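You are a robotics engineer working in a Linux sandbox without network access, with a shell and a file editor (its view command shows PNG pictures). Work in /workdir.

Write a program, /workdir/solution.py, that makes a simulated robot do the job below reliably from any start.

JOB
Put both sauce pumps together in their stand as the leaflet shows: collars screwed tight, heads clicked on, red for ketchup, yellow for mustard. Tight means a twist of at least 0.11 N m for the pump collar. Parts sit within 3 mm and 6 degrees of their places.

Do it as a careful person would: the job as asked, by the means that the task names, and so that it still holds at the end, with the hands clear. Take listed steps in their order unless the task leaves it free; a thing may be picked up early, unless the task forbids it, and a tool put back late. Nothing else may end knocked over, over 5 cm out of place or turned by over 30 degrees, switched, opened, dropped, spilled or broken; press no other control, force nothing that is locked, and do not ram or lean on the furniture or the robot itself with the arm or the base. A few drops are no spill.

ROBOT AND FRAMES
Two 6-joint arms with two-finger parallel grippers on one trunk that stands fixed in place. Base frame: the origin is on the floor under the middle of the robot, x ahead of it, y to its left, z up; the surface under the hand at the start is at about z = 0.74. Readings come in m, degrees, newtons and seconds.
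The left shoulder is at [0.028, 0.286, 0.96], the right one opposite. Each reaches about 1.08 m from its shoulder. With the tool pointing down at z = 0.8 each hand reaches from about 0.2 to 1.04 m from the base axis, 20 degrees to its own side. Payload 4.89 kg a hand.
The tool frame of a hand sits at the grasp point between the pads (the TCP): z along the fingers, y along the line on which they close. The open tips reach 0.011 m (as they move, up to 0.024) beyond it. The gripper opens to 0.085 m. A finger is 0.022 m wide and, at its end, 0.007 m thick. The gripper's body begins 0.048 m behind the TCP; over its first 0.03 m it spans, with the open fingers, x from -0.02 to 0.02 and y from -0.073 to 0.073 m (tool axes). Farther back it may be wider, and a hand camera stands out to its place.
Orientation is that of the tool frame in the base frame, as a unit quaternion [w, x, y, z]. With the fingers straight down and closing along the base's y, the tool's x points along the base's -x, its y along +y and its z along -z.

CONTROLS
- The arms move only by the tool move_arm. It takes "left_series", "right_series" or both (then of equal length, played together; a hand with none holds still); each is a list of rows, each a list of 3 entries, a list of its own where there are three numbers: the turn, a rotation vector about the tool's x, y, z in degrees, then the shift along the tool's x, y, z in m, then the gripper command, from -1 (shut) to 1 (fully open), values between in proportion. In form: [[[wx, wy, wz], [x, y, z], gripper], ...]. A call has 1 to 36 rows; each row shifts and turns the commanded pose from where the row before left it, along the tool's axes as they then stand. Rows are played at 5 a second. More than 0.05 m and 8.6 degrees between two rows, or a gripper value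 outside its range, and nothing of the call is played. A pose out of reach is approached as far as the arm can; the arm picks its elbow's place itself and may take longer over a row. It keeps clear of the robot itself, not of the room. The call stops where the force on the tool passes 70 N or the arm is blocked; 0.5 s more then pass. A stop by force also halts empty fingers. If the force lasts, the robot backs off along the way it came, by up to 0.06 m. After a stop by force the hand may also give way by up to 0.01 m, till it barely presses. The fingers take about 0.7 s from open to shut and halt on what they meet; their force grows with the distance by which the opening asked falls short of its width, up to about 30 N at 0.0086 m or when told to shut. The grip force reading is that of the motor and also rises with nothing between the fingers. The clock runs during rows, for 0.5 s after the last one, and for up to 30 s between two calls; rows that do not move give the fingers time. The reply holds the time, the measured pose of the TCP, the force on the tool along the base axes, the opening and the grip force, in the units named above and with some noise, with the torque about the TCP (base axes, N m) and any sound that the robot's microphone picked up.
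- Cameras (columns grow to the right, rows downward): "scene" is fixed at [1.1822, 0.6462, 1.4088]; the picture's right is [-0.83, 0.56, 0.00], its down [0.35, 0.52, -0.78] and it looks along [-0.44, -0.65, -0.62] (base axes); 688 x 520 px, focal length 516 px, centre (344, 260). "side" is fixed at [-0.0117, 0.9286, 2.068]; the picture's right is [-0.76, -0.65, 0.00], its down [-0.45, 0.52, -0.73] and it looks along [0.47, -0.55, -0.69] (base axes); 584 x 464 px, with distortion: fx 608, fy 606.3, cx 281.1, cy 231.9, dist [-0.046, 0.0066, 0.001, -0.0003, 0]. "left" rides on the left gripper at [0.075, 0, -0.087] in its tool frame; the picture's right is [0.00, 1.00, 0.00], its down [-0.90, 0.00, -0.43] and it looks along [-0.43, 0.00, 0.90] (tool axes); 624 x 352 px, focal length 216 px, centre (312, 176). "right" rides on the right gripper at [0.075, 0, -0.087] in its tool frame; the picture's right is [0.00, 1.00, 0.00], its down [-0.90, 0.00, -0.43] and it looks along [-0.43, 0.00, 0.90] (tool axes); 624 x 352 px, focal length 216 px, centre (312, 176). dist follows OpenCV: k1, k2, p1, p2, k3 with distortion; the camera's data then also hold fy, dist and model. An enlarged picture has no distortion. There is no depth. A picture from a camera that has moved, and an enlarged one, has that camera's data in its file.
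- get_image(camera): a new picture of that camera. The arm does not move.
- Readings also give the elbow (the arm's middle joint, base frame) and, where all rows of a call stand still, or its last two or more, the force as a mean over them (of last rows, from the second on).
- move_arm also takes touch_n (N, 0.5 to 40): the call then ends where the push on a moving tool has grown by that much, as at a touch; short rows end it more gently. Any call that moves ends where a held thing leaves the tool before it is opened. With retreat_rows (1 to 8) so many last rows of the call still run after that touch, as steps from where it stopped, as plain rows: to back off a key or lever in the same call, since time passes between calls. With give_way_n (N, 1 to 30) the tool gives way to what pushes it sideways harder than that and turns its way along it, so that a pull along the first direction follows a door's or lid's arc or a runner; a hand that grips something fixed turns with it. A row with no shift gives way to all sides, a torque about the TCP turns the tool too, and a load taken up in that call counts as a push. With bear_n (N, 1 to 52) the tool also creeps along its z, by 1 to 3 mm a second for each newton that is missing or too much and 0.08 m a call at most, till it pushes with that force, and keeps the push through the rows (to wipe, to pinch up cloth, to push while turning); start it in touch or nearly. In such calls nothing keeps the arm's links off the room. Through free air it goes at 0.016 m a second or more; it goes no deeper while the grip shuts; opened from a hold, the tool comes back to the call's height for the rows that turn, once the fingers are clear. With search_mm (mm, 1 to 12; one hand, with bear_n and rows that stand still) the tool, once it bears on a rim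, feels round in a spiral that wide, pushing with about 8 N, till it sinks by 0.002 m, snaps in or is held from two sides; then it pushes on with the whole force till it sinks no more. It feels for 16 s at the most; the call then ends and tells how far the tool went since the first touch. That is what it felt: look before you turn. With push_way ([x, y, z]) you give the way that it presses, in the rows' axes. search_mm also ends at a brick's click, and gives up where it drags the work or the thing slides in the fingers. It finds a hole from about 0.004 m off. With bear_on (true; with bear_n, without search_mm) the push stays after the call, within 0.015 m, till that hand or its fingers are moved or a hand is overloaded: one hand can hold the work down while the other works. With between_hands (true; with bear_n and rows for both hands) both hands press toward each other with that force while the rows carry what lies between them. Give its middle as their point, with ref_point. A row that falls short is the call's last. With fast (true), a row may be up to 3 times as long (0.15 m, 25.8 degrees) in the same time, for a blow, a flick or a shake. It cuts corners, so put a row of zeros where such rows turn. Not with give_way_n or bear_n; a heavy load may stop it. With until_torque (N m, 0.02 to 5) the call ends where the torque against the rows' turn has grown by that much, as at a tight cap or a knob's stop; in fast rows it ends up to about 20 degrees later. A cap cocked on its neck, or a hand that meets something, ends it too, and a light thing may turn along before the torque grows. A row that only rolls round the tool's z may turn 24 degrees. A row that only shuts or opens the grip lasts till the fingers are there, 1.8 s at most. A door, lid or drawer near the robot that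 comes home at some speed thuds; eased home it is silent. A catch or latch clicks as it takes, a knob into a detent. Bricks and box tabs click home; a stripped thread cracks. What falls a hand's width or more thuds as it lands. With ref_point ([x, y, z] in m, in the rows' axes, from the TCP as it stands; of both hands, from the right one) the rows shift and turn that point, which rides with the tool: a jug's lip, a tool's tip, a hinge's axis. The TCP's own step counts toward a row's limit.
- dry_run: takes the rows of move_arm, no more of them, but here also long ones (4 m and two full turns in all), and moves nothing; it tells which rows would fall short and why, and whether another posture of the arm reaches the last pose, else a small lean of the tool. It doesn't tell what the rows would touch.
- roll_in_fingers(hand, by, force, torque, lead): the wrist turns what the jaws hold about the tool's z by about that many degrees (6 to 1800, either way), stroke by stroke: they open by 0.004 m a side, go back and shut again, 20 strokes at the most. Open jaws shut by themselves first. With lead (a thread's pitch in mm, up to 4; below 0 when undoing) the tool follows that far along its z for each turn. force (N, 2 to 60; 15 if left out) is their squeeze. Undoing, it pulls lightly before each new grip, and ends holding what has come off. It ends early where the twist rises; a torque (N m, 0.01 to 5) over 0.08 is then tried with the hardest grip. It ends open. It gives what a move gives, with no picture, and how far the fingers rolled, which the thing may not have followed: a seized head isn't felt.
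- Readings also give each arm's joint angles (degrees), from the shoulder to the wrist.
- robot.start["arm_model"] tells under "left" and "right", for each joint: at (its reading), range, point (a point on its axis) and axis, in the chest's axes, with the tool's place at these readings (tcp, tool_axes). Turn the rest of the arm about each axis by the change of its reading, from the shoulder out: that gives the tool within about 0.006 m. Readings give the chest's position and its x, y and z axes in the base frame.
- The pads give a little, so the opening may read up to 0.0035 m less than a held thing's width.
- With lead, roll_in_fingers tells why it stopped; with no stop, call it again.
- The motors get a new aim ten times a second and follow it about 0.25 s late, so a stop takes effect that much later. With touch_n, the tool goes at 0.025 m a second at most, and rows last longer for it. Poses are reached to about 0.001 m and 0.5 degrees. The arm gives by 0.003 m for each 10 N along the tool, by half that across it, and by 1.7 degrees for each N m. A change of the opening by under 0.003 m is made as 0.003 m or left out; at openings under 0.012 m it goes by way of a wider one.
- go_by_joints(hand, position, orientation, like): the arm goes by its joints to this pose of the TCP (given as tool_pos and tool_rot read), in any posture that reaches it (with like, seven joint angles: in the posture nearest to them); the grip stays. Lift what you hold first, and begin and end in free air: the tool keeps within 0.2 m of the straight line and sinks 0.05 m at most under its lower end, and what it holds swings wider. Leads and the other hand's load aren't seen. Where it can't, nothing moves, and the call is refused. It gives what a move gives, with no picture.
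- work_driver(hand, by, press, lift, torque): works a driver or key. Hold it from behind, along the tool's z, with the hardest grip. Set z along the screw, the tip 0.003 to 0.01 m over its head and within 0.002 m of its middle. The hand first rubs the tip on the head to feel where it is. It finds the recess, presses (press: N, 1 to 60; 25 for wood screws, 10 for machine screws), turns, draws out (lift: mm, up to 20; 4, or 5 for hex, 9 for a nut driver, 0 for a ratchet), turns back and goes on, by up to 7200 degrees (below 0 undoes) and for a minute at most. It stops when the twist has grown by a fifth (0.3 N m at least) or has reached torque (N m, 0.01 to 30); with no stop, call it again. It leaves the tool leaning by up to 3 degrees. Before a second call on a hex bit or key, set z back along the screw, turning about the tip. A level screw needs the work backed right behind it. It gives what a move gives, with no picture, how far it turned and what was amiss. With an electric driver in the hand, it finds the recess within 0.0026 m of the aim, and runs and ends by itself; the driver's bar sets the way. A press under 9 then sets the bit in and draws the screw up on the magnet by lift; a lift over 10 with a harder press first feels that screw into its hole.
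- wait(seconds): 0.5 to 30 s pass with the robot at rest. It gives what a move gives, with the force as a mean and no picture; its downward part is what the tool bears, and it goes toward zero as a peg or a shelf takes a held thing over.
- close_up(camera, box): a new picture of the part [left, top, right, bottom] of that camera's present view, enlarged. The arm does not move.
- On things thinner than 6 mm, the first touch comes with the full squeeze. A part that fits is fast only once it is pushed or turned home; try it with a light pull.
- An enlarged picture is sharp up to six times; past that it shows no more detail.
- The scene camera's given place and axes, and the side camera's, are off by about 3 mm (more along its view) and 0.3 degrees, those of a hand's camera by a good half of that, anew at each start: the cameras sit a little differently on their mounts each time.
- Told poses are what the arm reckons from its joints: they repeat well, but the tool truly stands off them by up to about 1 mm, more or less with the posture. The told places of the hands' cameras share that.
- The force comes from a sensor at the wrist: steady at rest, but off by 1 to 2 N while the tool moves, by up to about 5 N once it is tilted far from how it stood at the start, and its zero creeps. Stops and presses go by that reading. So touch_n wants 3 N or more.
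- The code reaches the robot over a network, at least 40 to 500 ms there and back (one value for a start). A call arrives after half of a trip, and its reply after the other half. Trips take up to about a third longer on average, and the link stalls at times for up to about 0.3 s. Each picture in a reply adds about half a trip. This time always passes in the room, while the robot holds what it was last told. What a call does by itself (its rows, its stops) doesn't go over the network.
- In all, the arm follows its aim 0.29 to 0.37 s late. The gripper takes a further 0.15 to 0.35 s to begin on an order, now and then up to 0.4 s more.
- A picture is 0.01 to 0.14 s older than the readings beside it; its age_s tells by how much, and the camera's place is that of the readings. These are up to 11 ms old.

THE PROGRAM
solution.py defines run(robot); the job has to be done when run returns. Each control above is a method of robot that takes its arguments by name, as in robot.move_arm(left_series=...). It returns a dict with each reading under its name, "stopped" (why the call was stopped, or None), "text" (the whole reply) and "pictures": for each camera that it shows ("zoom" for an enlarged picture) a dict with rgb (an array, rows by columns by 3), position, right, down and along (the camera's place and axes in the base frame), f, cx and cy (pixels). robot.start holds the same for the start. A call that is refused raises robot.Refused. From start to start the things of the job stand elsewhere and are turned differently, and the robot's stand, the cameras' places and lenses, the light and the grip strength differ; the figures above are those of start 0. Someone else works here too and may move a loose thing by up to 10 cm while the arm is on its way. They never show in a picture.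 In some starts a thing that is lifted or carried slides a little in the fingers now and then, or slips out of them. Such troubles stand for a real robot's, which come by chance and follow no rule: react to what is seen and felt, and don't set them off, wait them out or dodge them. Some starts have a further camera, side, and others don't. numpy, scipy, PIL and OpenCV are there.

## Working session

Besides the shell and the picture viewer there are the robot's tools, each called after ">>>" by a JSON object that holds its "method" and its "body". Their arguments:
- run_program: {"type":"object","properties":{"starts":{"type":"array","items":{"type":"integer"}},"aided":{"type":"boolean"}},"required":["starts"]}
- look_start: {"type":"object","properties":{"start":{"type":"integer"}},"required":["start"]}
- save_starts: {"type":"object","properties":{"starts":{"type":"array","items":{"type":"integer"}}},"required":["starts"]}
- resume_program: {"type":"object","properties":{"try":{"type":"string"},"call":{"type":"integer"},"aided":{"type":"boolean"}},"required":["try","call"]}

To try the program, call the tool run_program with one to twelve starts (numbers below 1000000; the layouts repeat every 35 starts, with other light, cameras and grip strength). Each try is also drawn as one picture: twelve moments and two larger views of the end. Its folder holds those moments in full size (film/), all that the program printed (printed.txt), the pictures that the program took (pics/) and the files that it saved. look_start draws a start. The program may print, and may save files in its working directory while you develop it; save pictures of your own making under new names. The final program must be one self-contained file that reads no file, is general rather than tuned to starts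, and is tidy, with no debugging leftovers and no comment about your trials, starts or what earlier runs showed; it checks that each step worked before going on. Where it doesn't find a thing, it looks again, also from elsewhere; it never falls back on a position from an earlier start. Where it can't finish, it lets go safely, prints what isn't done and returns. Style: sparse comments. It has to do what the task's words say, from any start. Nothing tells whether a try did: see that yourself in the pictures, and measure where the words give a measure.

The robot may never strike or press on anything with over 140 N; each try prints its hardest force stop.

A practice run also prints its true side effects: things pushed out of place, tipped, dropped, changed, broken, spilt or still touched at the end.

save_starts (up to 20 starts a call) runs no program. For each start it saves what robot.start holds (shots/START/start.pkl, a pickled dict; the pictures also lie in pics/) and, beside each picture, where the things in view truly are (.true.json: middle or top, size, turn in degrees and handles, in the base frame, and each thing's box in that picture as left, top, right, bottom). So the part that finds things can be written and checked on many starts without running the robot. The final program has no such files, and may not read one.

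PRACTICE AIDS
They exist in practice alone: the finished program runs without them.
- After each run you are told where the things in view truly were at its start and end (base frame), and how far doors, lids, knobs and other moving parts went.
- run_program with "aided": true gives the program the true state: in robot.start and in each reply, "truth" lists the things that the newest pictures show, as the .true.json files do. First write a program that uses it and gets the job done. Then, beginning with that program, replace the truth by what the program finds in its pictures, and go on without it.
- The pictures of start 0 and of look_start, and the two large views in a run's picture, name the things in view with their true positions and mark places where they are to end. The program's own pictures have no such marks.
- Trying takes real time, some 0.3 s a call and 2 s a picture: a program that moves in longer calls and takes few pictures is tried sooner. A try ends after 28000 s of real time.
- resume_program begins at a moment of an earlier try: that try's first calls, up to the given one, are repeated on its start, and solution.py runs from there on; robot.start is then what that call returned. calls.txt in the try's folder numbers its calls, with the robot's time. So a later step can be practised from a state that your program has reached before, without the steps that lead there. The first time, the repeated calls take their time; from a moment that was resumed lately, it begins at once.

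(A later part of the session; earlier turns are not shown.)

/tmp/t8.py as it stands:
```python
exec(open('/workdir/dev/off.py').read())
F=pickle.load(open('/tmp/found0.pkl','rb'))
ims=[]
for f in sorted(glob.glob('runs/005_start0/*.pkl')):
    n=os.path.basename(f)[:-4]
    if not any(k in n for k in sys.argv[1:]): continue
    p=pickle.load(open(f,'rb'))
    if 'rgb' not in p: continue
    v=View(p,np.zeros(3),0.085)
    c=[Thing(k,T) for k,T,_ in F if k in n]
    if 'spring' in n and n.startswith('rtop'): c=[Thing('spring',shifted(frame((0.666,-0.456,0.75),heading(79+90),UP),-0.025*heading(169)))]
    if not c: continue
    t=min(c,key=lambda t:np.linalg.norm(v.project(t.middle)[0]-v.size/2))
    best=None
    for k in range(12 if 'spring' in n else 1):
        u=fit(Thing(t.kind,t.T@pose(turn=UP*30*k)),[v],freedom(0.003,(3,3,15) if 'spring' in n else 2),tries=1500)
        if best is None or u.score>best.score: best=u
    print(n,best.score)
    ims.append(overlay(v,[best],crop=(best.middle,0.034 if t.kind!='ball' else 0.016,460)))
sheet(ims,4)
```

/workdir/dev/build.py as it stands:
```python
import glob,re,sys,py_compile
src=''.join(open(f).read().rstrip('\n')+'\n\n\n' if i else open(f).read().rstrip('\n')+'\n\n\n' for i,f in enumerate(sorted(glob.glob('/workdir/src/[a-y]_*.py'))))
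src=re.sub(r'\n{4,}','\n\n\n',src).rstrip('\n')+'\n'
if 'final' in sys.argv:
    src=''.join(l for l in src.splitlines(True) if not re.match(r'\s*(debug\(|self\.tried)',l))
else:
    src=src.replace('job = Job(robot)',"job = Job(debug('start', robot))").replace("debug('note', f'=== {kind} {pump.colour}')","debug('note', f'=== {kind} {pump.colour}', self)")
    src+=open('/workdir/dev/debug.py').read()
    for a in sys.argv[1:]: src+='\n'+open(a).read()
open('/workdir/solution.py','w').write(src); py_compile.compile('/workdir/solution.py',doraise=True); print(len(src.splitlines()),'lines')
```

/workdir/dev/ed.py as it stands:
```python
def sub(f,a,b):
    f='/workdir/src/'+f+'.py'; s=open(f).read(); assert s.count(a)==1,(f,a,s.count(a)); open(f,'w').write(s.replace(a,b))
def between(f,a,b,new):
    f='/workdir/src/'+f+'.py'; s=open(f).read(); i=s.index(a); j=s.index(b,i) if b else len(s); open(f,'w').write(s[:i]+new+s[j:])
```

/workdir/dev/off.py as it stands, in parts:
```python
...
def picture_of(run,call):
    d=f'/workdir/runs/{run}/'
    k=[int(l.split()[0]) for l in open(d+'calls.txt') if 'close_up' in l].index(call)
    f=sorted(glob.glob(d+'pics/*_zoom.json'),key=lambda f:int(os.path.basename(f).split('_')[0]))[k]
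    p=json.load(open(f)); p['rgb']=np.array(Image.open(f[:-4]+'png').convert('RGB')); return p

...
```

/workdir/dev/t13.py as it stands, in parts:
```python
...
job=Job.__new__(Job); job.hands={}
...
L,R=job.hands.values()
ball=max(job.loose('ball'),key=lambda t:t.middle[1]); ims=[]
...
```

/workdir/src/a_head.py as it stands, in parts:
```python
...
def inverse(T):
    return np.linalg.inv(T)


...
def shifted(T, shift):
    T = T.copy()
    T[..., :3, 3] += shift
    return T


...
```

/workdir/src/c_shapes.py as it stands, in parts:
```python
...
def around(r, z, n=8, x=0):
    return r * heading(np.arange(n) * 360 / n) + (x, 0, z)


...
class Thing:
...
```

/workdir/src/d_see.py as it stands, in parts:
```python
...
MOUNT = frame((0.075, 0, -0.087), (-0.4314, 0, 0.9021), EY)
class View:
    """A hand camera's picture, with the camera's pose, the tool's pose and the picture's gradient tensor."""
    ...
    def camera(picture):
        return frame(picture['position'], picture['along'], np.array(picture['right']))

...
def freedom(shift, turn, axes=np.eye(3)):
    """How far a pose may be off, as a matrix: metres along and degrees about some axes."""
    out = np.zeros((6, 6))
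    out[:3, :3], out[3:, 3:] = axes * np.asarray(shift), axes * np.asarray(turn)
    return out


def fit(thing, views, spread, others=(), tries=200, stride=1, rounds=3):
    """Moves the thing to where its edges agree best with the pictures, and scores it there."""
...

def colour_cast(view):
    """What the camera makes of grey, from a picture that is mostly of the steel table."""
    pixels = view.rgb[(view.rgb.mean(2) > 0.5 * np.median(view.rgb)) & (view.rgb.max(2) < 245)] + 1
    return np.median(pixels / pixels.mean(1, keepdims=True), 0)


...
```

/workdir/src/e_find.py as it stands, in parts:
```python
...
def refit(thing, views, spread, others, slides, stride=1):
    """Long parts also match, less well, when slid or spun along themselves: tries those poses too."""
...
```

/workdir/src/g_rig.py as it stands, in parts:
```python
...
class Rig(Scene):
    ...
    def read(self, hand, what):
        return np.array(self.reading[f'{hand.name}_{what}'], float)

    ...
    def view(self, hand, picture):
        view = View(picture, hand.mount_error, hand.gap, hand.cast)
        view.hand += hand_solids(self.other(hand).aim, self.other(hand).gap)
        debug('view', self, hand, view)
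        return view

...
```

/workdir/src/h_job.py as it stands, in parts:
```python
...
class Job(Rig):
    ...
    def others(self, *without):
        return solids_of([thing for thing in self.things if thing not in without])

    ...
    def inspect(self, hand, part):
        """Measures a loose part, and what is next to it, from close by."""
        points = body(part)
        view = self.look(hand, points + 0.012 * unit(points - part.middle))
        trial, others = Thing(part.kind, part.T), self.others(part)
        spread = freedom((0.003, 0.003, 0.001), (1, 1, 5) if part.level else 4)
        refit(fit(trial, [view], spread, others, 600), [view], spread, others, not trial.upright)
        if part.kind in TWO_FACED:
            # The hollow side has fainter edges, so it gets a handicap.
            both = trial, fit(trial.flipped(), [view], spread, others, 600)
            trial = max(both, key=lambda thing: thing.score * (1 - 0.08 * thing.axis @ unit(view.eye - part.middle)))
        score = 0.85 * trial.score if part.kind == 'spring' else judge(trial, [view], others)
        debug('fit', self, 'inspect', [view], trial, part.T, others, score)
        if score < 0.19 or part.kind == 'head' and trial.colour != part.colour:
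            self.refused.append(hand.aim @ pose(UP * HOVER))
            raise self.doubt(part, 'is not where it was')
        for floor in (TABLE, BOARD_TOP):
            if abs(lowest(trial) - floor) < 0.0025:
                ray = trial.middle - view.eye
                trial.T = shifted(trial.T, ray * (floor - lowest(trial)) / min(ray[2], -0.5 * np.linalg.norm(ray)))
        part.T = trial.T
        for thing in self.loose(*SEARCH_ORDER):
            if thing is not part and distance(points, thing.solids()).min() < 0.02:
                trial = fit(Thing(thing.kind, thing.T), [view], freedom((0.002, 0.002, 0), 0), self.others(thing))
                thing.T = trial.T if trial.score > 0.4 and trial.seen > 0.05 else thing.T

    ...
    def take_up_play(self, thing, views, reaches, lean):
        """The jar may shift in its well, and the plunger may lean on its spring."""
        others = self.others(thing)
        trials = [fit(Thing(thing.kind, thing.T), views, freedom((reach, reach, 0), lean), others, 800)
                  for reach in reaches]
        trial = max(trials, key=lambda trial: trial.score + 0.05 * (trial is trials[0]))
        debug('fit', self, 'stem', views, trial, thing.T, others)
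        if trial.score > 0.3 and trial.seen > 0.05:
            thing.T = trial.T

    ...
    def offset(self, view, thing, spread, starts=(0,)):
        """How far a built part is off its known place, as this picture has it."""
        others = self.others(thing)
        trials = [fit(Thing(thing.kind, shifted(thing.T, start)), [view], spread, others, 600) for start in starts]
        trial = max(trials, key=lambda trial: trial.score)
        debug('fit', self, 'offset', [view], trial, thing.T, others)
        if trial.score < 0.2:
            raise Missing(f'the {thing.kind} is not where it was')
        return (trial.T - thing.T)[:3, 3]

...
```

```bash
cd /workdir && grep -h "inspect ball" runs/04[0-9]_*/log.txt | cut -c1-170 | head -60; sed -n 1,80p dev/debug.py
```

```text
    #47 inspect ball s0.58 seen 0.85 judged 0.50 moved [-0.5 -0.6 -0.3] 0.0d tilt 0.0 TRUE err [-0.6  0.2 -0.4] tilt 0
    #52 inspect ball s0.66 seen 0.85 judged 0.55 moved [ 0.7 -1.   0.1] 0.1d tilt 0.1 TRUE err [ 0.1 -0.4 -0. ] tilt 0
    #53 inspect ball s0.66 seen 0.86 judged 0.69 moved [-0.   0.1 -0.3] 0.0d tilt 0.1 TRUE err [ 0.1 -0.3 -0.3] tilt 0
    #45 inspect ball s0.62 seen 0.85 judged 0.59 moved [-0.9  1.  -0.4] 0.1d tilt 0.1 TRUE err [-1.4  0.3 -0.6] tilt 0
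    #50 inspect ball s0.52 seen 0.85 judged 0.40 moved [ 0.9 -0.4 -0.2] 0.1d tilt 0.1 TRUE err [ 0.2 -0.6 -0.1] tilt 0
    #44 inspect ball s0.49 seen 0.85 judged 0.39 moved [-0.9  0.1 -0.3] 0.0d tilt 0.0 TRUE err [ 0.8  0.3 -0.4] tilt 0
    #49 inspect ball s0.57 seen 0.86 judged 0.55 moved [-0.9 -0.  -0.4] 0.1d tilt 0.0 TRUE err [-1.   0.8 -0.5] tilt 0
    #47 inspect ball s0.63 seen 0.85 judged 0.72 moved [-1.1  0.5 -0.4] 0.0d tilt 0.0 TRUE err [-0.1 -0.4 -0.4] tilt 0
    #48 inspect ball s0.49 seen 0.86 judged 0.48 moved [-0.3 -0.4 -0.1] 0.0d tilt 0.1 TRUE err [-0.5 -0.8 -0.1] tilt 0
    #53 inspect ball s0.66 seen 0.85 judged 0.56 moved [-0.4  0.3 -0.2] 0.1d tilt 0.1 TRUE err [ 0.7 -0.3 -0.4] tilt 0
    #54 inspect ball s0.58 seen 0.85 judged 0.56 moved [-1.2 -0.3 -0.2] 0.1d tilt 0.1 TRUE err [ 2.1  0.2 -0.2] tilt 0
    #59 inspect ball s0.45 seen 0.85 judged 0.40 moved [-0.9 -0.5 -0.1] 0.0d tilt 0.0 TRUE err [-1.1  0.6 -0. ] tilt 0
    #47 inspect ball s0.58 seen 0.85 judged 0.47 moved [-1.3  0.8 -0.4] 0.1d tilt 0.1 TRUE err [ 0.5 -0.7 -0.5] tilt 0
    #52 inspect ball s0.53 seen 0.84 judged 0.38 moved [ 1.3  1.4 -0.1] 0.0d tilt 0.0 TRUE err [-0.3  1.  -0.1] tilt 0
    #44 inspect ball s0.62 seen 0.85 judged 0.71 moved [ 0.5  0.2 -0.3] 0.0d tilt 0.1 TRUE err [-1.  -0.7 -0.4] tilt 0
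    #49 inspect ball s0.60 seen 0.85 judged 0.51 moved [-0.3  0.8  0. ] 0.1d tilt 0.1 TRUE err [ 0.4 -0.1 -0. ] tilt 115
    #44 inspect ball s0.66 seen 0.85 judged 0.75 moved [ 0.8 -0.1 -0.4] 0.1d tilt 0.1 TRUE err [-0.2 -1.3 -0.5] tilt 0
    #49 inspect ball s0.50 seen 0.85 judged 0.33 moved [-0.2  0.7  0. ] 0.0d tilt 0.0 TRUE err [-0.2  0.9  0.1] tilt 0
    #49 inspect ball s0.57 seen 0.85 judged 0.54 moved [ 0.5  0.1 -0.3] 0.0d tilt 0.1 TRUE err [-1.3  1.1 -0.4] tilt 0
    #54 inspect ball s0.49 seen 0.85 judged 0.49 moved [ 0.2  1.5 -0.1] 0.0d tilt 0.1 TRUE err [ 1.4 -0.7 -0. ] tilt 0
    #46 inspect ball s0.58 seen 0.85 judged 0.46 moved [ 0.6  1.  -0.3] 0.0d tilt 0.0 TRUE err [-1.   1.  -0.3] tilt 0
    #51 inspect ball s0.56 seen 0.85 judged 0.54 moved [ 1.2 -0.6 -0.3] 0.1d tilt 0.0 TRUE err [-0.4  0.2 -0.5] tilt 0
    #46 inspect ball s0.65 seen 0.85 judged 0.73 moved [-0.4 -0.3 -0.3] 0.1d tilt 0.1 TRUE err [ 0.7  1.2 -0.4] tilt 0
    #51 inspect ball s0.51 seen 0.85 judged 0.43 moved [ 0.2 -0.7 -0.2] 0.0d tilt 0.0 TRUE err [-0.3 -0.8 -0.2] tilt 0
    #45 inspect ball s0.61 seen 0.85 judged 0.53 moved [ 0.1  0.4 -0.2] 0.1d tilt 0.1 TRUE err [-0.  -0.6 -0.3] tilt 0
    #50 inspect ball s0.60 seen 0.85 judged 0.54 moved [ 0.7 -0.1 -0.1] 0.0d tilt 0.0 TRUE err [-0.8 -0.5 -0.1] tilt 0
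    #44 inspect ball s0.58 seen 0.85 judged 0.60 moved [-1.8 -1.3 -0.3] 0.0d tilt 0.0 TRUE err [-0.4 -0.5 -0.4] tilt 0
    #49 inspect ball s0.56 seen 0.85 judged 0.38 moved [-0.3 -0.4 -0. ] 0.1d tilt 0.1 TRUE err [ 1.3  0.6 -0.1] tilt 59
    #48 inspect ball s0.56 seen 0.83 judged 0.51 moved [ 0.7  0.7 -0.1] 0.1d tilt 0.1 TRUE err [ 0.4 -1.1  0.1] tilt 0
    #53 inspect ball s0.57 seen 0.85 judged 0.51 moved [-0.2 -0.4 -0.2] 0.1d tilt 0.1 TRUE err [-1.6 -0.9 -0.4] tilt 0
    #51 inspect ball s0.63 seen 0.85 judged 0.64 moved [ 1.  -0.2 -0.2] 0.1d tilt 0.0 TRUE err [ 1.2  1.1 -0.4] tilt 0
    #56 inspect ball s0.37 seen 0.85 judged 0.13 moved [ 1.6 -1.4  0.1] 0.0d tilt 0.1 TRUE err [-90.6 108.1  -7.9] tilt 0
    #59 inspect ball s0.40 seen 0.85 judged 0.11 moved [ 0.8 -1.   0.1] 0.1d tilt 0.0 TRUE err [-90.6 108.2  -8.1] tilt 0
    #62 inspect ball s0.48 seen 0.85 judged 0.56 moved [-1.5 -3.5  0.3] 0.1d tilt 0.1 TRUE err [-2.1 -1.8 -7.7] tilt 0
    #65 inspect ball s0.51 seen 0.85 judged 0.40 moved [ 1.4  0.7  0. ] 0.1d tilt 0.2 TRUE err [-0.5 -2.9 -7.9] tilt 0
    #68 inspect ball s0.47 seen 0.86 judged 0.45 moved [ 0.4  1.2  0.1] 0.1d tilt 0.2 TRUE err [-1.3 -2.7 -7.7] tilt 0
    #71 inspect ball s0.50 seen 0.86 judged 0.53 moved [ 0.1  1.1  0.1] 0.1d tilt 0.3 TRUE err [-1.5 -2.8 -7.9] tilt 0
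    #74 inspect ball s0.53 seen 0.85 judged 0.60 moved [-0.3  2.5  0.1] 0.1d tilt 0.4 TRUE err [-2.5 -1.  -7.6] tilt 1
    #77 inspect ball s0.53 seen 0.85 judged 0.49 moved [ 2.1  1.   0. ] 0.1d tilt 0.4 TRUE err [ 0.2 -2.5 -7.6] tilt 1
    #80 inspect ball s0.42 seen 0.85 judged 0.40 moved [ 1.1 -0.4 -0. ] 0.0d tilt 0.5 TRUE err [-0.4 -4.  -8. ] tilt 1
    #83 inspect ball s0.51 seen 0.85 judged 0.43 moved [ 3.6  1.9  0.1] 0.1d tilt 0.5 TRUE err [ 1.5 -1.7 -7.9] tilt 1
    #86 inspect ball s0.49 seen 0.85 judged 0.42 moved [ 2.6 -0.7  0.1] 0.1d tilt 0.5 TRUE err [ 2.1 -1.  -7.9] tilt 1
    #89 inspect ball s0.51 seen 0.85 judged 0.57 moved [ 2.3 -0.7  0.2] 0.0d tilt 0.4 TRUE err [ 2.9 -0.7 -7.9] tilt 1
    #92 inspect ball s0.57 seen 0.85 judged 0.58 moved [ 1.9  2.6  0.3] 0.1d tilt 0.4 TRUE err [ 3.1  0.1 -7.6] tilt 1
    #95 inspect ball s0.53 seen 0.85 judged 0.53 moved [ 0.9 -0.9  0.1] 0.0d tilt 0.4 TRUE err [ 3.2  0.9 -7.9] tilt 1
    #44 inspect ball s0.52 seen 0.85 judged 0.46 moved [-1.5  0.4 -0.3] 0.0d tilt 0.0 TRUE err [ 0.4 -0.2 -0.3] tilt 0
    #52 inspect ball s0.58 seen 0.85 judged 0.62 moved [ 1.1  0.5 -0.1] 0.1d tilt 0.1 TRUE err [-0.5 -0.4 -0.1] tilt 0
    #45 inspect ball s0.52 seen 0.85 judged 0.40 moved [ 1.3  0.3 -0.2] 0.1d tilt 0.0 TRUE err [-0.7  1.2 -0.3] tilt 0
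    #50 inspect ball s0.52 seen 0.85 judged 0.43 moved [-0.4  1.1 -0.1] 0.1d tilt 0.1 TRUE err [ 1.4 -0.7 -0. ] tilt 0
    #47 inspect ball s0.63 seen 0.85 judged 0.66 moved [ 0.1  0.  -0.3] 0.0d tilt 0.0 TRUE err [ 0.9  1.2 -0.3] tilt 0
    #52 inspect ball s0.55 seen 0.85 judged 0.53 moved [ 0.7 -1.4 -0.3] 0.0d tilt 0.0 TRUE err [ 0.2  0.  -0.3] tilt 0
    #57 inspect ball s0.56 seen 0.85 judged 0.52 moved [ 0.   0.4 -0.1] 0.2d tilt 0.3 TRUE err [-0.4  1.2  0.8] tilt 1
    #44 inspect ball s0.57 seen 0.85 judged 0.62 moved [-0.6  0.4 -0.3] 0.1d tilt 0.1 TRUE err [ 0.   1.  -0.5] tilt 0
    #49 inspect ball s0.58 seen 0.85 judged 0.43 moved [ 0.1 -0.2 -0.2] 0.1d tilt 0.1 TRUE err [-0.4 -0.  -0.3] tilt 0
    #54 inspect ball s0.48 seen 0.84 judged 0.43 moved [ 3.5  2.8  0.1] 0.0d tilt 0.0 TRUE err [ 1.2  0.3 -0.2] tilt 0
    #59 inspect ball s0.52 seen 0.85 judged 0.46 moved [-0.9 -0.4 -0.2] 0.0d tilt 0.1 TRUE err [-0.5 -0.1  0. ] tilt 0


import os, pickle, time, traceback
np.set_printoptions(precision=1, suppress=True, linewidth=200, sign=' ')
_D = {'n': 0, 'truth': [], 'log': open('log.txt', 'w'), 'pics': 0, 't0': time.process_time()}
_N = {'sauce jar': 'jar', 'steel jar cover': 'cover', 'pump barrel': 'barrel', 'valve ball': 'ball', 'pump spring': 'spring', 'pump plunger': 'plunger',
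      'pump collar': 'collar', 'red pump head': 'head', 'yellow pump head': 'head', 'sauce pump stand': 'stand'}


def _log(*a):
    print(*a, file=_D['log'], flush=True)


def _err(thing):
    c = thing.middle if thing.kind != 'head' else at(thing.T, 0.0155, 0, 0.011)
    tr = [t for t in _D['truth'] if _N.get(t['name']) == thing.kind]
    if not tr:
        return ''
    t = min(tr, key=lambda t: np.linalg.norm(c - t['centre']))
    return f" TRUE err {(c - t['centre']) * 1000} tilt {t['tilt']}"


def _overlay(view, things, others):
    im = np.ascontiguousarray(view.rgb.clip(0, 255).astype(np.uint8))
    for t in things:
        for u, v in contour(t, view, others)[1]:
            cv2.circle(im, (int(round(u)), int(round(v))), 1, (255, 0, 255), -1)
    return im


def _save(name, im):
    os.makedirs('ov', exist_ok=True)
    _D['n'] += 1
    cv2.imwrite(f"ov/{_D['n']:03d}_{name}.jpg", im[..., ::-1], [cv2.IMWRITE_JPEG_QUALITY, 88])
    return _D['n']


def debug(what, *a):
    if what == 'start':
        robot = a[0]
        class Spy:
            Refused = robot.Refused
            start = robot.start
            def __getattr__(self, name):
                def call(**k):
                    r = getattr(robot, name)(**k)
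                    _D['calls'] = _D.get('calls', 0) + 1
                    if r.get('truth'):
                        _D['truth'] = r['truth'] + [t for t in _D['truth'] if name == 'close_up' and _D.get('last') == 'close_up' and not any(
                            o['name'] == t['name'] and np.linalg.norm(np.subtract(o['centre'], t['centre'])) < 0.004 for o in r['truth'])]
                    _D['last'] = name
                    return r
                return call
        return Spy()
    if what == 'note':
        _log(' ', a[0])
        if a[0].startswith('==='):
            _log(f"   call {_D.get('calls')} cpu {time.process_time() - _D['t0']:.0f}")
            if len(a) > 1:
                job = a[1]
                os.makedirs('state', exist_ok=True)
                pickle.dump({'things': [(t.kind, t.T, t.colour, t.score) for t in job.things],
                             'pumps': [{k: job.things.index(p) for k, p in q.parts.items()} for q in job.pumps],
                             'hands': {n: {k: v for k, v in vars(h).items() if k != 'held'} for n, h in job.hands.items()}}, open(f"state/{_D.get('calls')}.pkl", 'wb'))
    elif what == 'play':
        job, paths, options, r = a
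        job.reading = r
        extra = [l for l in r['text'].split('\n') if l and not l.startswith(('left_', 'right_', 'chest', 'time_s', 'left joints', 'right joints', 'stopped'))]
        if r['stopped'] or extra or any(not close(job.tool(h), P[-1], 0.0025, 1.5) and len(P) <= 36 for h, P in paths.items()):
            h = next(iter(paths))
            _log(f"    [{_D.get('calls')} t{r['time_s']}] {h.name} at {job.tool(h)[:3, 3] * 1000} F {job.read(h, 'force')} gap {job.read(h, 'finger_gap') * 1000:.1f} {options} {(r['stopped'] or '')[:70]} {extra}")
    elif what == 'view':
        a[2].call = _D.get('calls')
        a[2].name = a[1].name
    elif what == 'fit':
        job, tag, views, thing, before, others, *score = a
        n = _save(f'{tag}_{thing.kind}', np.hstack([_overlay(v, [thing], others) for v in views]))
        os.makedirs('fits', exist_ok=True)
        pickle.dump({'tag': tag, 'kind': thing.kind, 'T': thing.T, 'before': before, 'things': [(t.kind, t.T, t.colour) for t in job.things], 'truth': _D['truth'],
                     'views': [(v.call, v.name, v.eye, job.hands[v.name].gap, job.hands[v.name].mount_error) for v in views]}, open(f'fits/{n:03d}.pkl', 'wb'))
```

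```bash
cd /workdir && grep -l "inspect ball.* -7\.[0-9]\] tilt" runs/04[0-9]_*/log.txt runs/03[0-9]_*/log.txt; for f in $(grep -l "inspect ball.* -7\.[0-9]\] tilt" runs/04[0-9]_*/log.txt); do echo $f; cat $(dirname $f)/printed.txt; grep -n "=== ball" -A28 $f | cut -c1-220 | head -90; done
```

```text
runs/043_start136/log.txt
runs/043_start136/log.txt
Mishap: the ball is not where it was.
Mishap: the ball is not where it was.
Mishap: the ball could not be taken.
Mishap: the ball could not be taken.
Mishap: the ball could not be taken.
Mishap: the ball could not be taken.
Mishap: the ball could not be taken.
Mishap: the ball could not be taken.
Mishap: the ball could not be taken.
Mishap: the ball could not be taken.
Mishap: the ball could not be taken.
Mishap: the ball could not be taken.
Mishap: the ball could not be taken.
Mishap: the ball could not be taken.
Stopped: too many mishaps.
Not done on the red pump: put on the spring, put on the plunger, put on the collar, put on the head, tighten the collar.
Not done on the yellow pump: put on the ball, put on the spring, put on the plunger, put on the collar, put on the head, tighten the collar.
90:  === ball red
91-   call 155 cpu 95
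92-    grasp left ball at [ 811.2  231.3  755.8] tilt 0 lean 0/0 low 1.5 open 32
93-    #51 inspect ball s0.63 seen 0.85 judged 0.64 moved [ 1.  -0.2 -0.2] 0.1d tilt 0.0 TRUE err [ 1.2  1.1 -0.4] tilt 0
94-  shut 15.6 for 16.0
95-    #52 landmark barrel s0.60 seen 0.33 moved [-1.7  0.1  0. ] 0.0d tilt 0.0 TRUE err [ 0.6  0.9  0. ] tilt 0
96-    #53 twin barrel s0.65 seen 0.37 moved [-0.9 -1.1  0.7] 0.0d tilt 0.0 TRUE err [-0.3 -0.2  0.7] tilt 0
97-    #54 part ball s0.40 seen 0.70 moved [-0.4 -0.4 -0.3] 0.0d tilt 0.2 TRUE err [ 1.5  0.7 -0.9] tilt 0
98-  lowered: short 0.0 of depth 0.1, drop 100.9
99-    [168 t361.0] left at [ 770.3   70.5  895.8] F [ 1.4  0.   0.9] gap 27.9 {}  ['heard: thud']
100-    #55 bore barrel s0.68 seen 0.46 moved [-0.3  0.1  0. ] 0.0d tilt 0.0 TRUE err [ 0.3  1.   0. ] tilt 0
101-  bore ball 0.97
102-  seated: off [ 0.  0.  0.] tilt 0.0 yaw 0.0
103:  === ball yellow
104-   call 172 cpu 103
105-    grasp right ball at [ 698.8 -200.5  748. ] tilt 0 lean 0/0 low 1.5 open 32
106-    #56 inspect ball s0.37 seen 0.85 judged 0.13 moved [ 1.6 -1.4  0.1] 0.0d tilt 0.1 TRUE err [-90.6 108.1  -7.9] tilt 0
107-  TROUBLE [175 t374.1] Missing: the ball is not where it was
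108-  #57 survey left b 0.49; stand 0.38; leafle 0.46; head 0.47; collar 0.37 t15; plunge 0.45; spring 0.31; spring 0.26; right  0.18; jar 0.57; cover 0.57; barrel 0.46; ball 0.54; jar 0.43; cover 0.43; barrel 0.26; head
109-  #58 survey left b 0.49; stand 0.38; leafle 0.46; head 0.47; collar 0.37 t15; plunge 0.45; spring 0.31; spring 0.26; ball 0.31; right  0.19; jar 0.57; cover 0.57; barrel 0.46; ball 0.54; jar 0.43; cover 0.43; barrel
110-    grasp right ball at [ 699.6 -200.9  747.8] tilt 0 lean 0/0 low 3.0 open 32
111-    #59 inspect ball s0.40 seen 0.85 judged 0.11 moved [ 0.8 -1.   0.1] 0.1d tilt 0.0 TRUE err [-90.6 108.2  -8.1] tilt 0
112-  TROUBLE [228 t480.0] Missing: the ball is not where it was
113-  #60 survey left b 0.49; stand 0.38; leafle 0.46; head 0.47; collar 0.37 t15; plunge 0.45; spring 0.31; spring 0.26; right  0.19; jar 0.57; cover 0.57; barrel 0.46; ball 0.54; jar 0.43; cover 0.43; barrel 0.26; head
114-  #61 survey stand 0.38; leafle 0.46; head 0.47; collar 0.37 t15; plunge 0.45; spring 0.31; spring 0.26; ball 0.24; left b 0.48; right  0.16; jar 0.57; cover 0.57; barrel 0.46; ball 0.54; jar 0.43; cover 0.43; barrel
115-    grasp right ball at [ 790.5 -308.3  748. ] tilt 0 lean 0/0 low 1.5 open 32
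116-    #62 inspect ball s0.48 seen 0.85 judged 0.56 moved [-1.5 -3.5  0.3] 0.1d tilt 0.1 TRUE err [-2.1 -1.8 -7.7] tilt 0
117-    [283 t589.0] right at [ 790.2 -311.6  787.7] F [-0.4  0.   1.9] gap 32.4 {'touch_n': 5} stopped in row 12 (right hand): the force on the tool changed by as mu []
118-  TROUBLE [285 t592.5] Missing: the ball could not be taken
119-    [286 t595.8] right at [ 891.  -603.8 1053.1] F [ 0.6 -0.1  0.2] gap 32.4 {}  []
120-  #63 survey stand 0.38; leafle 0.46; head 0.47; collar 0.37 t15; plunge 0.45; spring 0.31; spring 0.26; ball 0.24; left b 0.48; right  0.20; jar 0.57; cover 0.57; barrel 0.46; ball 0.54; jar 0.43; cover 0.43; barrel
121-  #64 survey stand 0.38; leafle 0.46; head 0.47; collar 0.37 t15; plunge 0.45; spring 0.31; spring 0.26; ball 0.24; left b 0.48; right  0.19; jar 0.57; cover 0.57; barrel 0.46; ball 0.54; jar 0.43; cover 0.43; barrel
122-    grasp right ball at [ 789.2 -313.7  748.1] tilt 0 lean 0/0 low 1.5 open 32
123-    #65 inspect ball s0.51 seen 0.85 judged 0.40 moved [ 1.4  0.7  0. ] 0.1d tilt 0.2 TRUE err [-0.5 -2.9 -7.9] tilt 0
124-    [340 t705.9] right at [ 791.3 -313.4  771.5] F [-0.2 -0.2  1.3] gap 32.4 {'touch_n': 5} stopped in row 17 (right hand): the force on the tool changed by as mu []
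125-  TROUBLE [342 t709.5] Missing: the ball could not be taken
126-  #66 survey stand 0.38; leafle 0.46; head 0.47; collar 0.37 t15; plunge 0.45; spring 0.31; spring 0.26; ball 0.24; left b 0.48; right  0.17; jar 0.57; cover 0.57; barrel 0.46; ball 0.54; jar 0.43; cover 0.43; barrel
127-  #67 survey stand 0.38; leafle 0.46; head 0.47; collar 0.37 t15; plunge 0.45; spring 0.31; spring 0.26; ball 0.24; left b 0.48; right  0.19; jar 0.57; cover 0.57; barrel 0.46; ball 0.54; jar 0.43; cover 0.43; barrel
128-    grasp right ball at [ 789.3 -313.9  748.2] tilt 0 lean 0/0 low 1.5 open 32
129-    #68 inspect ball s0.47 seen 0.86 judged 0.45 moved [ 0.4  1.2  0.1] 0.1d tilt 0.2 TRUE err [-1.3 -2.7 -7.7] tilt 0
130-    [397 t820.1] right at [ 791.  -314.   771.5] F [-0.5 -0.2  1.2] gap 32.4 {'touch_n': 5} stopped in row 17 (right hand): the force on the tool changed by as mu []
131-  TROUBLE [399 t823.6] Missing: the ball could not be taken
```

```bash
cd /workdir && cat > /tmp/e2.py <<'EOF'
exec(open('/workdir/dev/ed.py').read())
sub('d_see', '''def colour_cast(view):''', '''def best_of(trials, head_start=0.0):
    """The best of some fits, where the first one is trusted a little more."""
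    return max(trials, key=lambda trial: trial.score + head_start * (trial is trials[0]))


def colour_cast(view):''')
sub('h_job', '''        trial, others = Thing(part.kind, part.T), self.others(part)
        spread = freedom((0.003, 0.003, 0.001), (1, 1, 5) if part.level else 4)
        refit(fit(trial, [view], spread, others, 600), [view], spread, others, not trial.upright)
''', '''        others, spread = self.others(part), freedom((0.003, 0.003, 0.001), (1, 1, 5) if part.level else 4)
        # The ball's reflections give many near matches.
        starts = [0, *around(0.003, 0, 6)] if part.kind == 'ball' else [0]
        trial = best_of([fit(Thing(part.kind, shifted(part.T, s)), [view], spread, others, 600) for s in starts], 0.08)
        refit(trial, [view], spread, others, not part.upright)
''')
sub('h_job', '''        trials = [fit(Thing(thing.kind, thing.T), views, freedom((reach, reach, 0), lean), others, 800)
                  for reach in reaches]
        trial = max(trials, key=lambda trial: trial.score + 0.05 * (trial is trials[0]))
''', '''        spreads = [freedom((reach, reach, 0), lean) for reach in reaches]
        trial = best_of([fit(Thing(thing.kind, thing.T), views, spread, others, 800) for spread in spreads], 0.05)
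''')
sub('h_job', '''        trials = [fit(Thing(thing.kind, shifted(thing.T, start)), [view], spread, others, 600) for start in starts]
        trial = max(trials, key=lambda trial: trial.score)
''', '''        trial = best_of([fit(Thing(thing.kind, shifted(thing.T, s)), [view], spread, others, 600) for s in starts])
''')
EOF
python3 /tmp/e2.py && python3 dev/build.py && export OMP_NUM_THREADS=1 && cat >> dev/t13.py <<'EOF'
print('inspect')
def debug(what,*a):
    if what=='fit': print(a[1],a[3].middle*1000,a[3].score,a[6:])
T0=ball.T
for c in (186,239):
    p=picture_of(run,c); L.aim=View.camera(p)@inverse(MOUNT); job.look=lambda h,pts: job.view(h,p); ball.T=T0
    t=time.time(); job.inspect(L,ball); print(time.time()-t)
EOF
python3 dev/t13.py | tail -5
```

```text
2255 lines
inspect
inspect [765.2  312.52 755.91] 0.4861607551574707 (np.float64(0.44034175923190616),)
0.21157145500183105
inspect [765.14 312.46 755.88] 0.49731603264808655 (np.float64(0.356356704042902),)
0.192551851272583
```

>>> {"method": "run_program", "body": {"starts": [1421,1423,3,12,25,30,33,19], "aided": true}}

```text
start 1421: the program ran to its end; ended at 881 s after 377 calls; force stops 0; side effects: none; picture: runs/050_start1421/film.png
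truly, at the start (base frame, m): sauce pump stand middle [0.761, 0.052, 0.765], turned -90.0 degrees; sauce jar middle [0.953, 0.428, 0.788], turned 31.0 degrees; steel jar cover middle [0.88, 0.275, 0.759], turned -90.0 degrees; pump barrel middle [0.775, 0.41, 0.801], turned -90.0 degrees; valve ball middle [0.657, 0.296, 0.756], turned 123.0 degrees; pump spring middle [0.781, 0.503, 0.75], turned -2.0 degrees; pump plunger middle [0.718, 0.269, 0.787], turned 96.0 degrees; sauce jar middle [0.947, -0.315, 0.789], turned -46.0 degrees; steel jar cover middle [0.88, -0.175, 0.759], turned -90.0 degrees; pump barrel middle [0.842, -0.415, 0.758], turned 113.0 degrees; valve ball middle [0.704, -0.295, 0.756], turned 110.0 degrees; pump spring middle [0.811, -0.252, 0.773], turned -4.0 degrees; pump plunger middle [0.739, -0.118, 0.787], turned -145.0 degrees; pump collar middle [0.656, 0.225, 0.755], turned 76.0 degrees; red pump head middle [0.725, 0.332, 0.759], turned -37.0 degrees; pump collar middle [0.646, -0.131, 0.754], turned 25.0 degrees
truly, at the end (base frame, m): sauce pump stand middle [0.761, 0.052, 0.765], turned -90.0 degrees; sauce jar middle [0.761, 0.112, 0.79], turned -37.0 degrees; steel jar cover middle [0.761, 0.112, 0.838], turned -87.0 degrees; pump barrel middle [0.761, 0.112, 0.817], turned -105.0 degrees; valve ball middle [0.761, 0.111, 0.777], turned 139.0 degrees; pump spring middle [0.761, 0.112, 0.812], turned -157.0 degrees; pump plunger middle [0.762, 0.111, 0.876], turned -26.0 degrees; sauce jar middle [0.762, -0.009, 0.79], turned -11.0 degrees; steel jar cover middle [0.761, -0.009, 0.838], turned -120.0 degrees; pump barrel middle [0.761, -0.008, 0.817], turned -170.0 degrees; pump spring middle [0.761, -0.008, 0.812],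 turned 24.0 degrees; pump plunger middle [0.76, -0.007, 0.876], turned -111.0 degrees; pump collar middle [0.761, 0.112, 0.867], turned 67.0 degrees; red pump head middle [0.746, 0.111, 0.916], turned -89.0 degrees; pump collar middle [0.761, -0.008, 0.867], turned 53.0 degrees; yellow pump head middle [0.743, -0.007, 0.915], turned -90.0 degrees
Both pumps are assembled.

start 1423: the program ran to its end; ended at 901 s after 398 calls; force stops 0; side effects: none; picture: runs/050_start1423/film.png
truly, at the start (base frame, m): sauce pump stand middle [0.767, 0.055, 0.765], turned -87.0 degrees; sauce jar middle [0.878, 0.447, 0.79], turned 84.0 degrees; steel jar cover middle [0.88, 0.275, 0.759], turned -90.0 degrees; pump barrel middle [0.692, 0.328, 0.801], turned -134.0 degrees; valve ball middle [0.764, 0.312, 0.756], turned 126.0 degrees; pump spring middle [0.711, 0.486, 0.75], turned -168.0 degrees; pump plunger middle [0.799, 0.253, 0.787], turned 165.0 degrees; sauce jar middle [0.88, -0.29, 0.79], turned -90.0 degrees; steel jar cover middle [0.85, -0.148, 0.759], turned 112.0 degrees; pump barrel middle [0.751, -0.185, 0.801], turned -5.0 degrees; valve ball middle [0.882, -0.368, 0.748], turned 58.0 degrees; pump spring middle [0.739, -0.236, 0.773], turned 171.0 degrees; pump plunger middle [0.662, -0.196, 0.787], turned 92.0 degrees; pump collar middle [0.705, 0.217, 0.756], turned 180.0 degrees; red pump head middle [0.719, 0.397, 0.759], turned -85.0 degrees; pump collar middle [0.68, -0.261, 0.756], turned 2.0 degrees
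truly, at the end (base frame, m): sauce pump stand middle [0.767, 0.055, 0.765], turned -87.0 degrees; sauce jar middle [0.765, 0.115, 0.79], turned 10.0 degrees; steel jar cover middle [0.764, 0.115, 0.838], turned -89.0 degrees; pump barrel middle [0.764, 0.115, 0.817], turned -169.0 degrees; valve ball middle [0.765, 0.115, 0.777], turned 73.0 degrees; pump spring middle [0.764, 0.115, 0.812], turned 0.0 degrees; pump plunger middle [0.764, 0.114, 0.876], turned 32.0 degrees; sauce jar middle [0.769, -0.005, 0.79], turned -1.0 degrees; steel jar cover middle [0.769, -0.005, 0.838], turned 112.0 degrees; pump barrel middle [0.77, -0.005, 0.817], turned -15.0 degrees; pump spring middle [0.77, -0.005, 0.812], turned 135.0 degrees; pump plunger middle [0.77, -0.005, 0.876], turned 108.0 degrees; pump collar middle [0.764, 0.115, 0.867], turned -113.0 degrees; red pump head middle [0.747, 0.113, 0.915], turned -87.0 degrees; pump collar middle [0.77, -0.005, 0.867], turned 68.0 degrees; yellow pump head middle [0.753, -0.006, 0.916], turned -87.0 degrees
Both pumps are assembled.

start 3: the program ran to its end; ended at 1048 s after 408 calls; force stops 0; side effects: none; picture: runs/050_start3/film.png
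truly, at the start (base frame, m): sauce pump stand middle [0.811, 0.009, 0.765], turned -88.0 degrees; sauce jar middle [0.959, 0.417, 0.789], turned 152.0 degrees; steel jar cover middle [0.93, 0.225, 0.759], turned -90.0 degrees; pump barrel middle [0.825, 0.36, 0.801], turned -90.0 degrees; valve ball middle [0.853, 0.237, 0.756], turned -38.0 degrees; pump spring middle [0.715, 0.138, 0.75], turned 0.0 degrees; pump plunger middle [0.859, 0.304, 0.787], turned 40.0 degrees; sauce jar middle [0.998, -0.391, 0.789], turned 127.0 degrees; steel jar cover middle [0.93, -0.225, 0.759], turned -90.0 degrees; pump barrel middle [0.647, -0.234, 0.758], turned 111.0 degrees; valve ball middle [0.76, -0.154, 0.748], turned 2.0 degrees; pump spring middle [0.884, -0.394, 0.773], turned 22.0 degrees; pump plunger middle [0.646, -0.272, 0.748], turned -82.0 degrees; pump collar middle [0.738, 0.269, 0.756], turned 26.0 degrees; red pump head middle [0.74, 0.425, 0.754], turned -153.0 degrees; pump collar middle [0.75, -0.28, 0.756], turned -90.0 degrees
truly, at the end (base frame, m): sauce pump stand middle [0.811, 0.009, 0.765], turned -88.0 degrees; sauce jar middle [0.809, 0.069, 0.79], turned 50.0 degrees; steel jar cover middle [0.81, 0.069, 0.838], turned -89.0 degrees; pump barrel middle [0.81, 0.069, 0.817], turned -102.0 degrees; valve ball middle [0.81, 0.069, 0.777], turned -84.0 degrees; pump spring middle [0.81, 0.07, 0.812], turned -26.0 degrees; pump plunger middle [0.81, 0.07, 0.876], turned 14.0 degrees; sauce jar middle [0.813, -0.052, 0.79], turned 157.0 degrees; steel jar cover middle [0.812, -0.052, 0.838], turned -135.0 degrees; pump barrel middle [0.814, -0.051, 0.817], turned 45.0 degrees; valve ball middle [0.814, -0.05, 0.777], turned 43.0 degrees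; pump spring middle [0.814, -0.051, 0.812], turned 97.0 degrees; pump plunger middle [0.814, -0.051, 0.876], turned -178.0 degrees; pump collar middle [0.81, 0.069, 0.867], turned 51.0 degrees; red pump head middle [0.794, 0.071, 0.916], turned -88.0 degrees; pump collar middle [0.814, -0.051, 0.867], turned -97.0 degrees
Mishap: the jar is not where it was.
Both pumps are assembled.

start 12: the program ran to its end; ended at 1007 s after 394 calls; force stops 0; side effects: none; picture: runs/050_start12/film.png
truly, at the start (base frame, m): sauce pump stand middle [0.83, 0.1, 0.765], turned -90.0 degrees; sauce jar middle [0.915, 0.487, 0.79], turned -22.0 degrees; steel jar cover middle [0.93, 0.325, 0.759], turned -90.0 degrees; pump barrel middle [0.731, 0.344, 0.801], turned 178.0 degrees; valve ball middle [0.694, 0.406, 0.748], turned 76.0 degrees; pump spring middle [0.725, 0.538, 0.75], turned -175.0 degrees; pump plunger middle [0.714, 0.28, 0.787], turned 12.0 degrees; sauce jar middle [0.877, -0.297, 0.79], turned -74.0 degrees; steel jar cover middle [0.916, -0.098, 0.759], turned 32.0 degrees; pump barrel middle [0.777, -0.298, 0.801], turned -168.0 degrees; valve ball middle [0.796, -0.201, 0.756], turned 172.0 degrees; pump spring middle [0.714, -0.079, 0.773], turned 176.0 degrees; pump plunger middle [0.752, -0.17, 0.787], turned -26.0 degrees; pump collar middle [0.775, 0.273, 0.756], turned 143.0 degrees; red pump head middle [0.743, 0.455, 0.759], turned -90.0 degrees; pump collar middle [0.706, -0.263, 0.756], turned 115.0 degrees
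truly, at the end (base frame, m): sauce pump stand middle [0.83, 0.1, 0.765], turned -90.0 degrees; sauce jar middle [0.831, 0.16, 0.79], turned -96.0 degrees; steel jar cover middle [0.831, 0.161, 0.838], turned -105.0 degrees; pump barrel middle [0.83, 0.161, 0.817], turned -161.0 degrees; valve ball middle [0.831, 0.161, 0.777], turned 66.0 degrees; pump spring middle [0.83, 0.161, 0.812], turned -4.0 degrees; pump plunger middle [0.83, 0.16, 0.876], turned -10.0 degrees; sauce jar middle [0.831, 0.04, 0.79], turned -15.0 degrees; steel jar cover middle [0.831, 0.041, 0.838], turned -12.0 degrees; pump barrel middle [0.831, 0.04, 0.817], turned -123.0 degrees; valve ball middle [0.831, 0.04, 0.777], turned 64.0 degrees; pump spring middle [0.831, 0.04, 0.812], turned 77.0 degrees; pump plunger middle [0.831, 0.04, 0.876], turned -56.0 degrees; pump collar middle [0.83, 0.161, 0.867], turned 165.0 degrees; red pump head middle [0.814, 0.159, 0.916], turned -90.0 degrees; pump collar middle [0.831, 0.04, 0.867], turned 151.0 degrees
Both pumps are assembled.

start 25: the program ran to its end; ended at 993 s after 449 calls; force stops 0; side effects: none; picture: runs/050_start25/film.png
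truly, at the start (base frame, m): sauce pump stand middle [0.774, -0.016, 0.765], turned -89.0 degrees; sauce jar middle [0.915, 0.424, 0.788], turned 152.0 degrees; steel jar cover middle [0.848, 0.229, 0.759], turned -174.0 degrees; pump barrel middle [0.775, 0.36, 0.801], turned -90.0 degrees; valve ball middle [0.666, 0.333, 0.756], turned -160.0 degrees; pump spring middle [0.681, 0.434, 0.75], turned 179.0 degrees; pump plunger middle [0.714, 0.112, 0.752], turned -1.0 degrees; sauce jar middle [0.949, -0.379, 0.789], turned -36.0 degrees; steel jar cover middle [0.88, -0.225, 0.759], turned -90.0 degrees; pump barrel middle [0.653, -0.09, 0.758], turned -71.0 degrees; valve ball middle [0.673, -0.399, 0.756], turned -121.0 degrees; pump spring middle [0.804, -0.231, 0.773], turned -60.0 degrees; pump plunger middle [0.805, -0.304, 0.787], turned 26.0 degrees; pump collar middle [0.681, 0.247, 0.756], turned -132.0 degrees; red pump head middle [0.736, 0.431, 0.754], turned -176.0 degrees; pump collar middle [0.82, -0.42, 0.753], turned -78.0 degrees
truly, at the end (base frame, m): sauce pump stand middle [0.774, -0.016, 0.765], turned -89.0 degrees; sauce jar middle [0.774, 0.045, 0.79], turned 62.0 degrees; steel jar cover middle [0.774, 0.045, 0.838], turned -174.0 degrees; pump barrel middle [0.774, 0.044, 0.817], turned -105.0 degrees; valve ball middle [0.773, 0.044, 0.777], turned -162.0 degrees; pump spring middle [0.774, 0.045, 0.812], turned 117.0 degrees; pump plunger middle [0.773, 0.045, 0.876], turned -46.0 degrees; sauce jar middle [0.776, -0.076, 0.79], turned -7.0 degrees; steel jar cover middle [0.775, -0.077, 0.838], turned -135.0 degrees; pump barrel middle [0.775, -0.076, 0.817], turned -170.0 degrees; valve ball middle [0.775, -0.076, 0.777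], turned -129.0 degrees; pump spring middle [0.776, -0.076, 0.812], turned -96.0 degrees; pump plunger middle [0.776, -0.076, 0.876], turned 21.0 degrees; pump collar middle [0.774, 0.044, 0.867], turned -66.0 degrees; red pump head middle [0.756, 0.045, 0.916], turned -90.0 degrees; pump collar middle [0.775, -0.076, 0.867], turned 9.0 degrees
Both pumps are assembled.

start 30: the program ran to its end; ended at 977 s after 443 calls; force stops 0; side effects: none; picture: runs/050_start30/film.png
truly, at the start (base frame, m): sauce pump stand middle [0.873, 0.057, 0.765], turned 84.0 degrees; sauce jar middle [0.635, -0.304, 0.79], turned -87.0 degrees; steel jar cover middle [0.67, -0.175, 0.759], turned 90.0 degrees; pump barrel middle [0.775, -0.31, 0.801], turned 90.0 degrees; valve ball middle [0.81, -0.168, 0.756], turned 77.0 degrees; pump spring middle [0.837, -0.224, 0.773], turned 19.0 degrees; pump plunger middle [0.724, -0.422, 0.748], turned -170.0 degrees; sauce jar middle [0.639, 0.413, 0.79], turned -26.0 degrees; steel jar cover middle [0.67, 0.275, 0.759], turned 90.0 degrees; pump barrel middle [0.856, 0.238, 0.801], turned 170.0 degrees; valve ball middle [0.74, 0.275, 0.756], turned 67.0 degrees; pump spring middle [0.862, 0.409, 0.773], turned -105.0 degrees; pump plunger middle [0.744, 0.514, 0.748], turned 10.0 degrees; pump collar middle [0.883, -0.162, 0.756], turned -130.0 degrees; red pump head middle [0.828, -0.328, 0.759], turned -179.0 degrees; pump collar middle [0.805, 0.465, 0.754], turned -93.0 degrees
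truly, at the end (base frame, m): sauce pump stand middle [0.873, 0.057, 0.765], turned 84.0 degrees; sauce jar middle [0.866, -0.003, 0.79], turned 48.0 degrees; steel jar cover middle [0.866, -0.003, 0.838], turned 165.0 degrees; pump barrel middle [0.866, -0.002, 0.817], turned -91.0 degrees; valve ball middle [0.867, -0.002, 0.777], turned 131.0 degrees; pump spring middle [0.866, -0.002, 0.812], turned 59.0 degrees; pump plunger middle [0.866, -0.001, 0.876], turned -120.0 degrees; sauce jar middle [0.881, 0.117, 0.79], turned -116.0 degrees; steel jar cover middle [0.88, 0.117, 0.838], turned 94.0 degrees; pump barrel middle [0.88, 0.117, 0.817], turned 111.0 degrees; valve ball middle [0.88, 0.117, 0.777], turned 26.0 degrees; pump spring middle [0.88, 0.117, 0.812], turned -176.0 degrees; pump plunger middle [0.881, 0.117, 0.876], turned -160.0 degrees; pump collar middle [0.866, -0.002, 0.867], turned -120.0 degrees; red pump head middle [0.883, -0.003, 0.916], turned 84.0 degrees; pump collar middle [0.88, 0.117, 0.867], turned 154.0 degrees
Mishap: the barrel could not be lined up as it was held.
Both pumps are assembled.

start 33: the program ran to its end; ended at 1154 s after 497 calls; force stops 0; side effects: none; picture: runs/050_start33/film.png
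truly, at the start (base frame, m): sauce pump stand middle [0.811, 0.117, 0.765], turned -91.0 degrees; sauce jar middle [1.0, 0.494, 0.789], turned -125.0 degrees; steel jar cover middle [0.914, 0.352, 0.759], turned 99.0 degrees; pump barrel middle [0.763, 0.29, 0.801], turned 173.0 degrees; valve ball middle [0.707, 0.253, 0.748], turned 64.0 degrees; pump spring middle [0.826, 0.278, 0.773], turned -36.0 degrees; pump plunger middle [0.809, 0.355, 0.787], turned 47.0 degrees; sauce jar middle [0.931, -0.235, 0.79], turned -89.0 degrees; steel jar cover middle [0.929, -0.12, 0.759], turned -89.0 degrees; pump barrel middle [0.839, -0.061, 0.801], turned 119.0 degrees; valve ball middle [0.779, -0.082, 0.756], turned 15.0 degrees; pump spring middle [0.767, -0.302, 0.773], turned 3.0 degrees; pump plunger middle [0.829, -0.154, 0.787], turned -23.0 degrees; pump collar middle [0.733, 0.387, 0.756], turned 140.0 degrees; red pump head middle [0.698, 0.495, 0.753], turned 33.0 degrees; pump collar middle [0.722, -0.171, 0.756], turned -178.0 degrees
truly, at the end (base frame, m): sauce pump stand middle [0.811, 0.117, 0.765], turned -91.0 degrees; sauce jar middle [0.812, 0.178, 0.79], turned -175.0 degrees; steel jar cover middle [0.812, 0.177, 0.838], turned 84.0 degrees; pump barrel middle [0.813, 0.177, 0.817], turned 76.0 degrees; valve ball middle [0.813, 0.178, 0.777], turned 142.0 degrees; pump spring middle [0.813, 0.177, 0.812], turned -148.0 degrees; pump plunger middle [0.813, 0.178, 0.876], turned -40.0 degrees; sauce jar middle [0.81, 0.057, 0.79], turned -30.0 degrees; steel jar cover middle [0.81, 0.058, 0.838], turned -15.0 degrees; pump barrel middle [0.81, 0.057, 0.817], turned 149.0 degrees; valve ball middle [0.81, 0.058, 0.777], turned -31.0 degrees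; pump spring middle [0.81, 0.057, 0.812], turned -71.0 degrees; pump plunger middle [0.81, 0.058, 0.876], turned -11.0 degrees; pump collar middle [0.813, 0.177, 0.867], turned 94.0 degrees; red pump head middle [0.798, 0.179, 0.917], turned -91.0 degrees; pump collar middle [0.81, 0.057, 0.867], turned -172.0 degrees
Mishap: the cover could not be taken.
Mishap: the head has slipped out.
Mishap: the head is not where it was.
Both pumps are assembled.

start 19: the program ran to its end; ended at 915 s after 395 calls; force stops 0; side effects: none; picture: runs/050_start19/film.png
truly, at the start (base frame, m): sauce pump stand middle [0.752, 0.016, 0.765], turned -84.0 degrees; sauce jar middle [0.891, 0.418, 0.789], turned 38.0 degrees; steel jar cover middle [0.88, 0.225, 0.759], turned -90.0 degrees; pump barrel middle [0.75, 0.46, 0.758], turned -118.0 degrees; valve ball middle [0.807, 0.216, 0.756], turned 32.0 degrees; pump spring middle [0.87, 0.312, 0.773], turned 106.0 degrees; pump plunger middle [0.772, 0.321, 0.787], turned 105.0 degrees; sauce jar middle [0.896, -0.358, 0.79], turned 178.0 degrees; steel jar cover middle [0.88, -0.225, 0.759], turned -90.0 degrees; pump barrel middle [0.566, -0.145, 0.758], turned 40.0 degrees; valve ball middle [0.753, -0.316, 0.756], turned -50.0 degrees; pump spring middle [0.729, -0.209, 0.773], turned -177.0 degrees; pump plunger middle [0.707, -0.42, 0.779], turned -147.0 degrees; pump collar middle [0.727, 0.27, 0.756], turned -15.0 degrees; red pump head middle [0.695, 0.343, 0.759], turned 89.0 degrees; pump collar middle [0.644, -0.229, 0.754], turned 172.0 degrees
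truly, at the end (base frame, m): sauce pump stand middle [0.752, 0.016, 0.765], turned -84.0 degrees; sauce jar middle [0.745, 0.075, 0.79], turned -47.0 degrees; steel jar cover middle [0.746, 0.075, 0.838], turned -75.0 degrees; pump barrel middle [0.746, 0.075, 0.817], turned 155.0 degrees; valve ball middle [0.746, 0.075, 0.777], turned -21.0 degrees; pump spring middle [0.747, 0.075, 0.812], turned 118.0 degrees; pump plunger middle [0.747, 0.074, 0.876], turned 53.0 degrees; sauce jar middle [0.758, -0.044, 0.79], turned -76.0 degrees; steel jar cover middle [0.757, -0.044, 0.838], turned -74.0 degrees; pump barrel middle [0.758, -0.044, 0.817], turned -107.0 degrees; valve ball middle [0.758, -0.044, 0.777], turned 76.0 degrees; pump spring middle [0.758, -0.044, 0.812], turned 179.0 degrees; pump plunger middle [0.758, -0.044, 0.876], turned -95.0 degrees; pump collar middle [0.746, 0.075, 0.867], turned -29.0 degrees; red pump head middle [0.731, 0.073, 0.916], turned -85.0 degrees; pump collar middle [0.758, -0.044, 0.867], turned -159.0 degrees
Both pumps are assembled.
```

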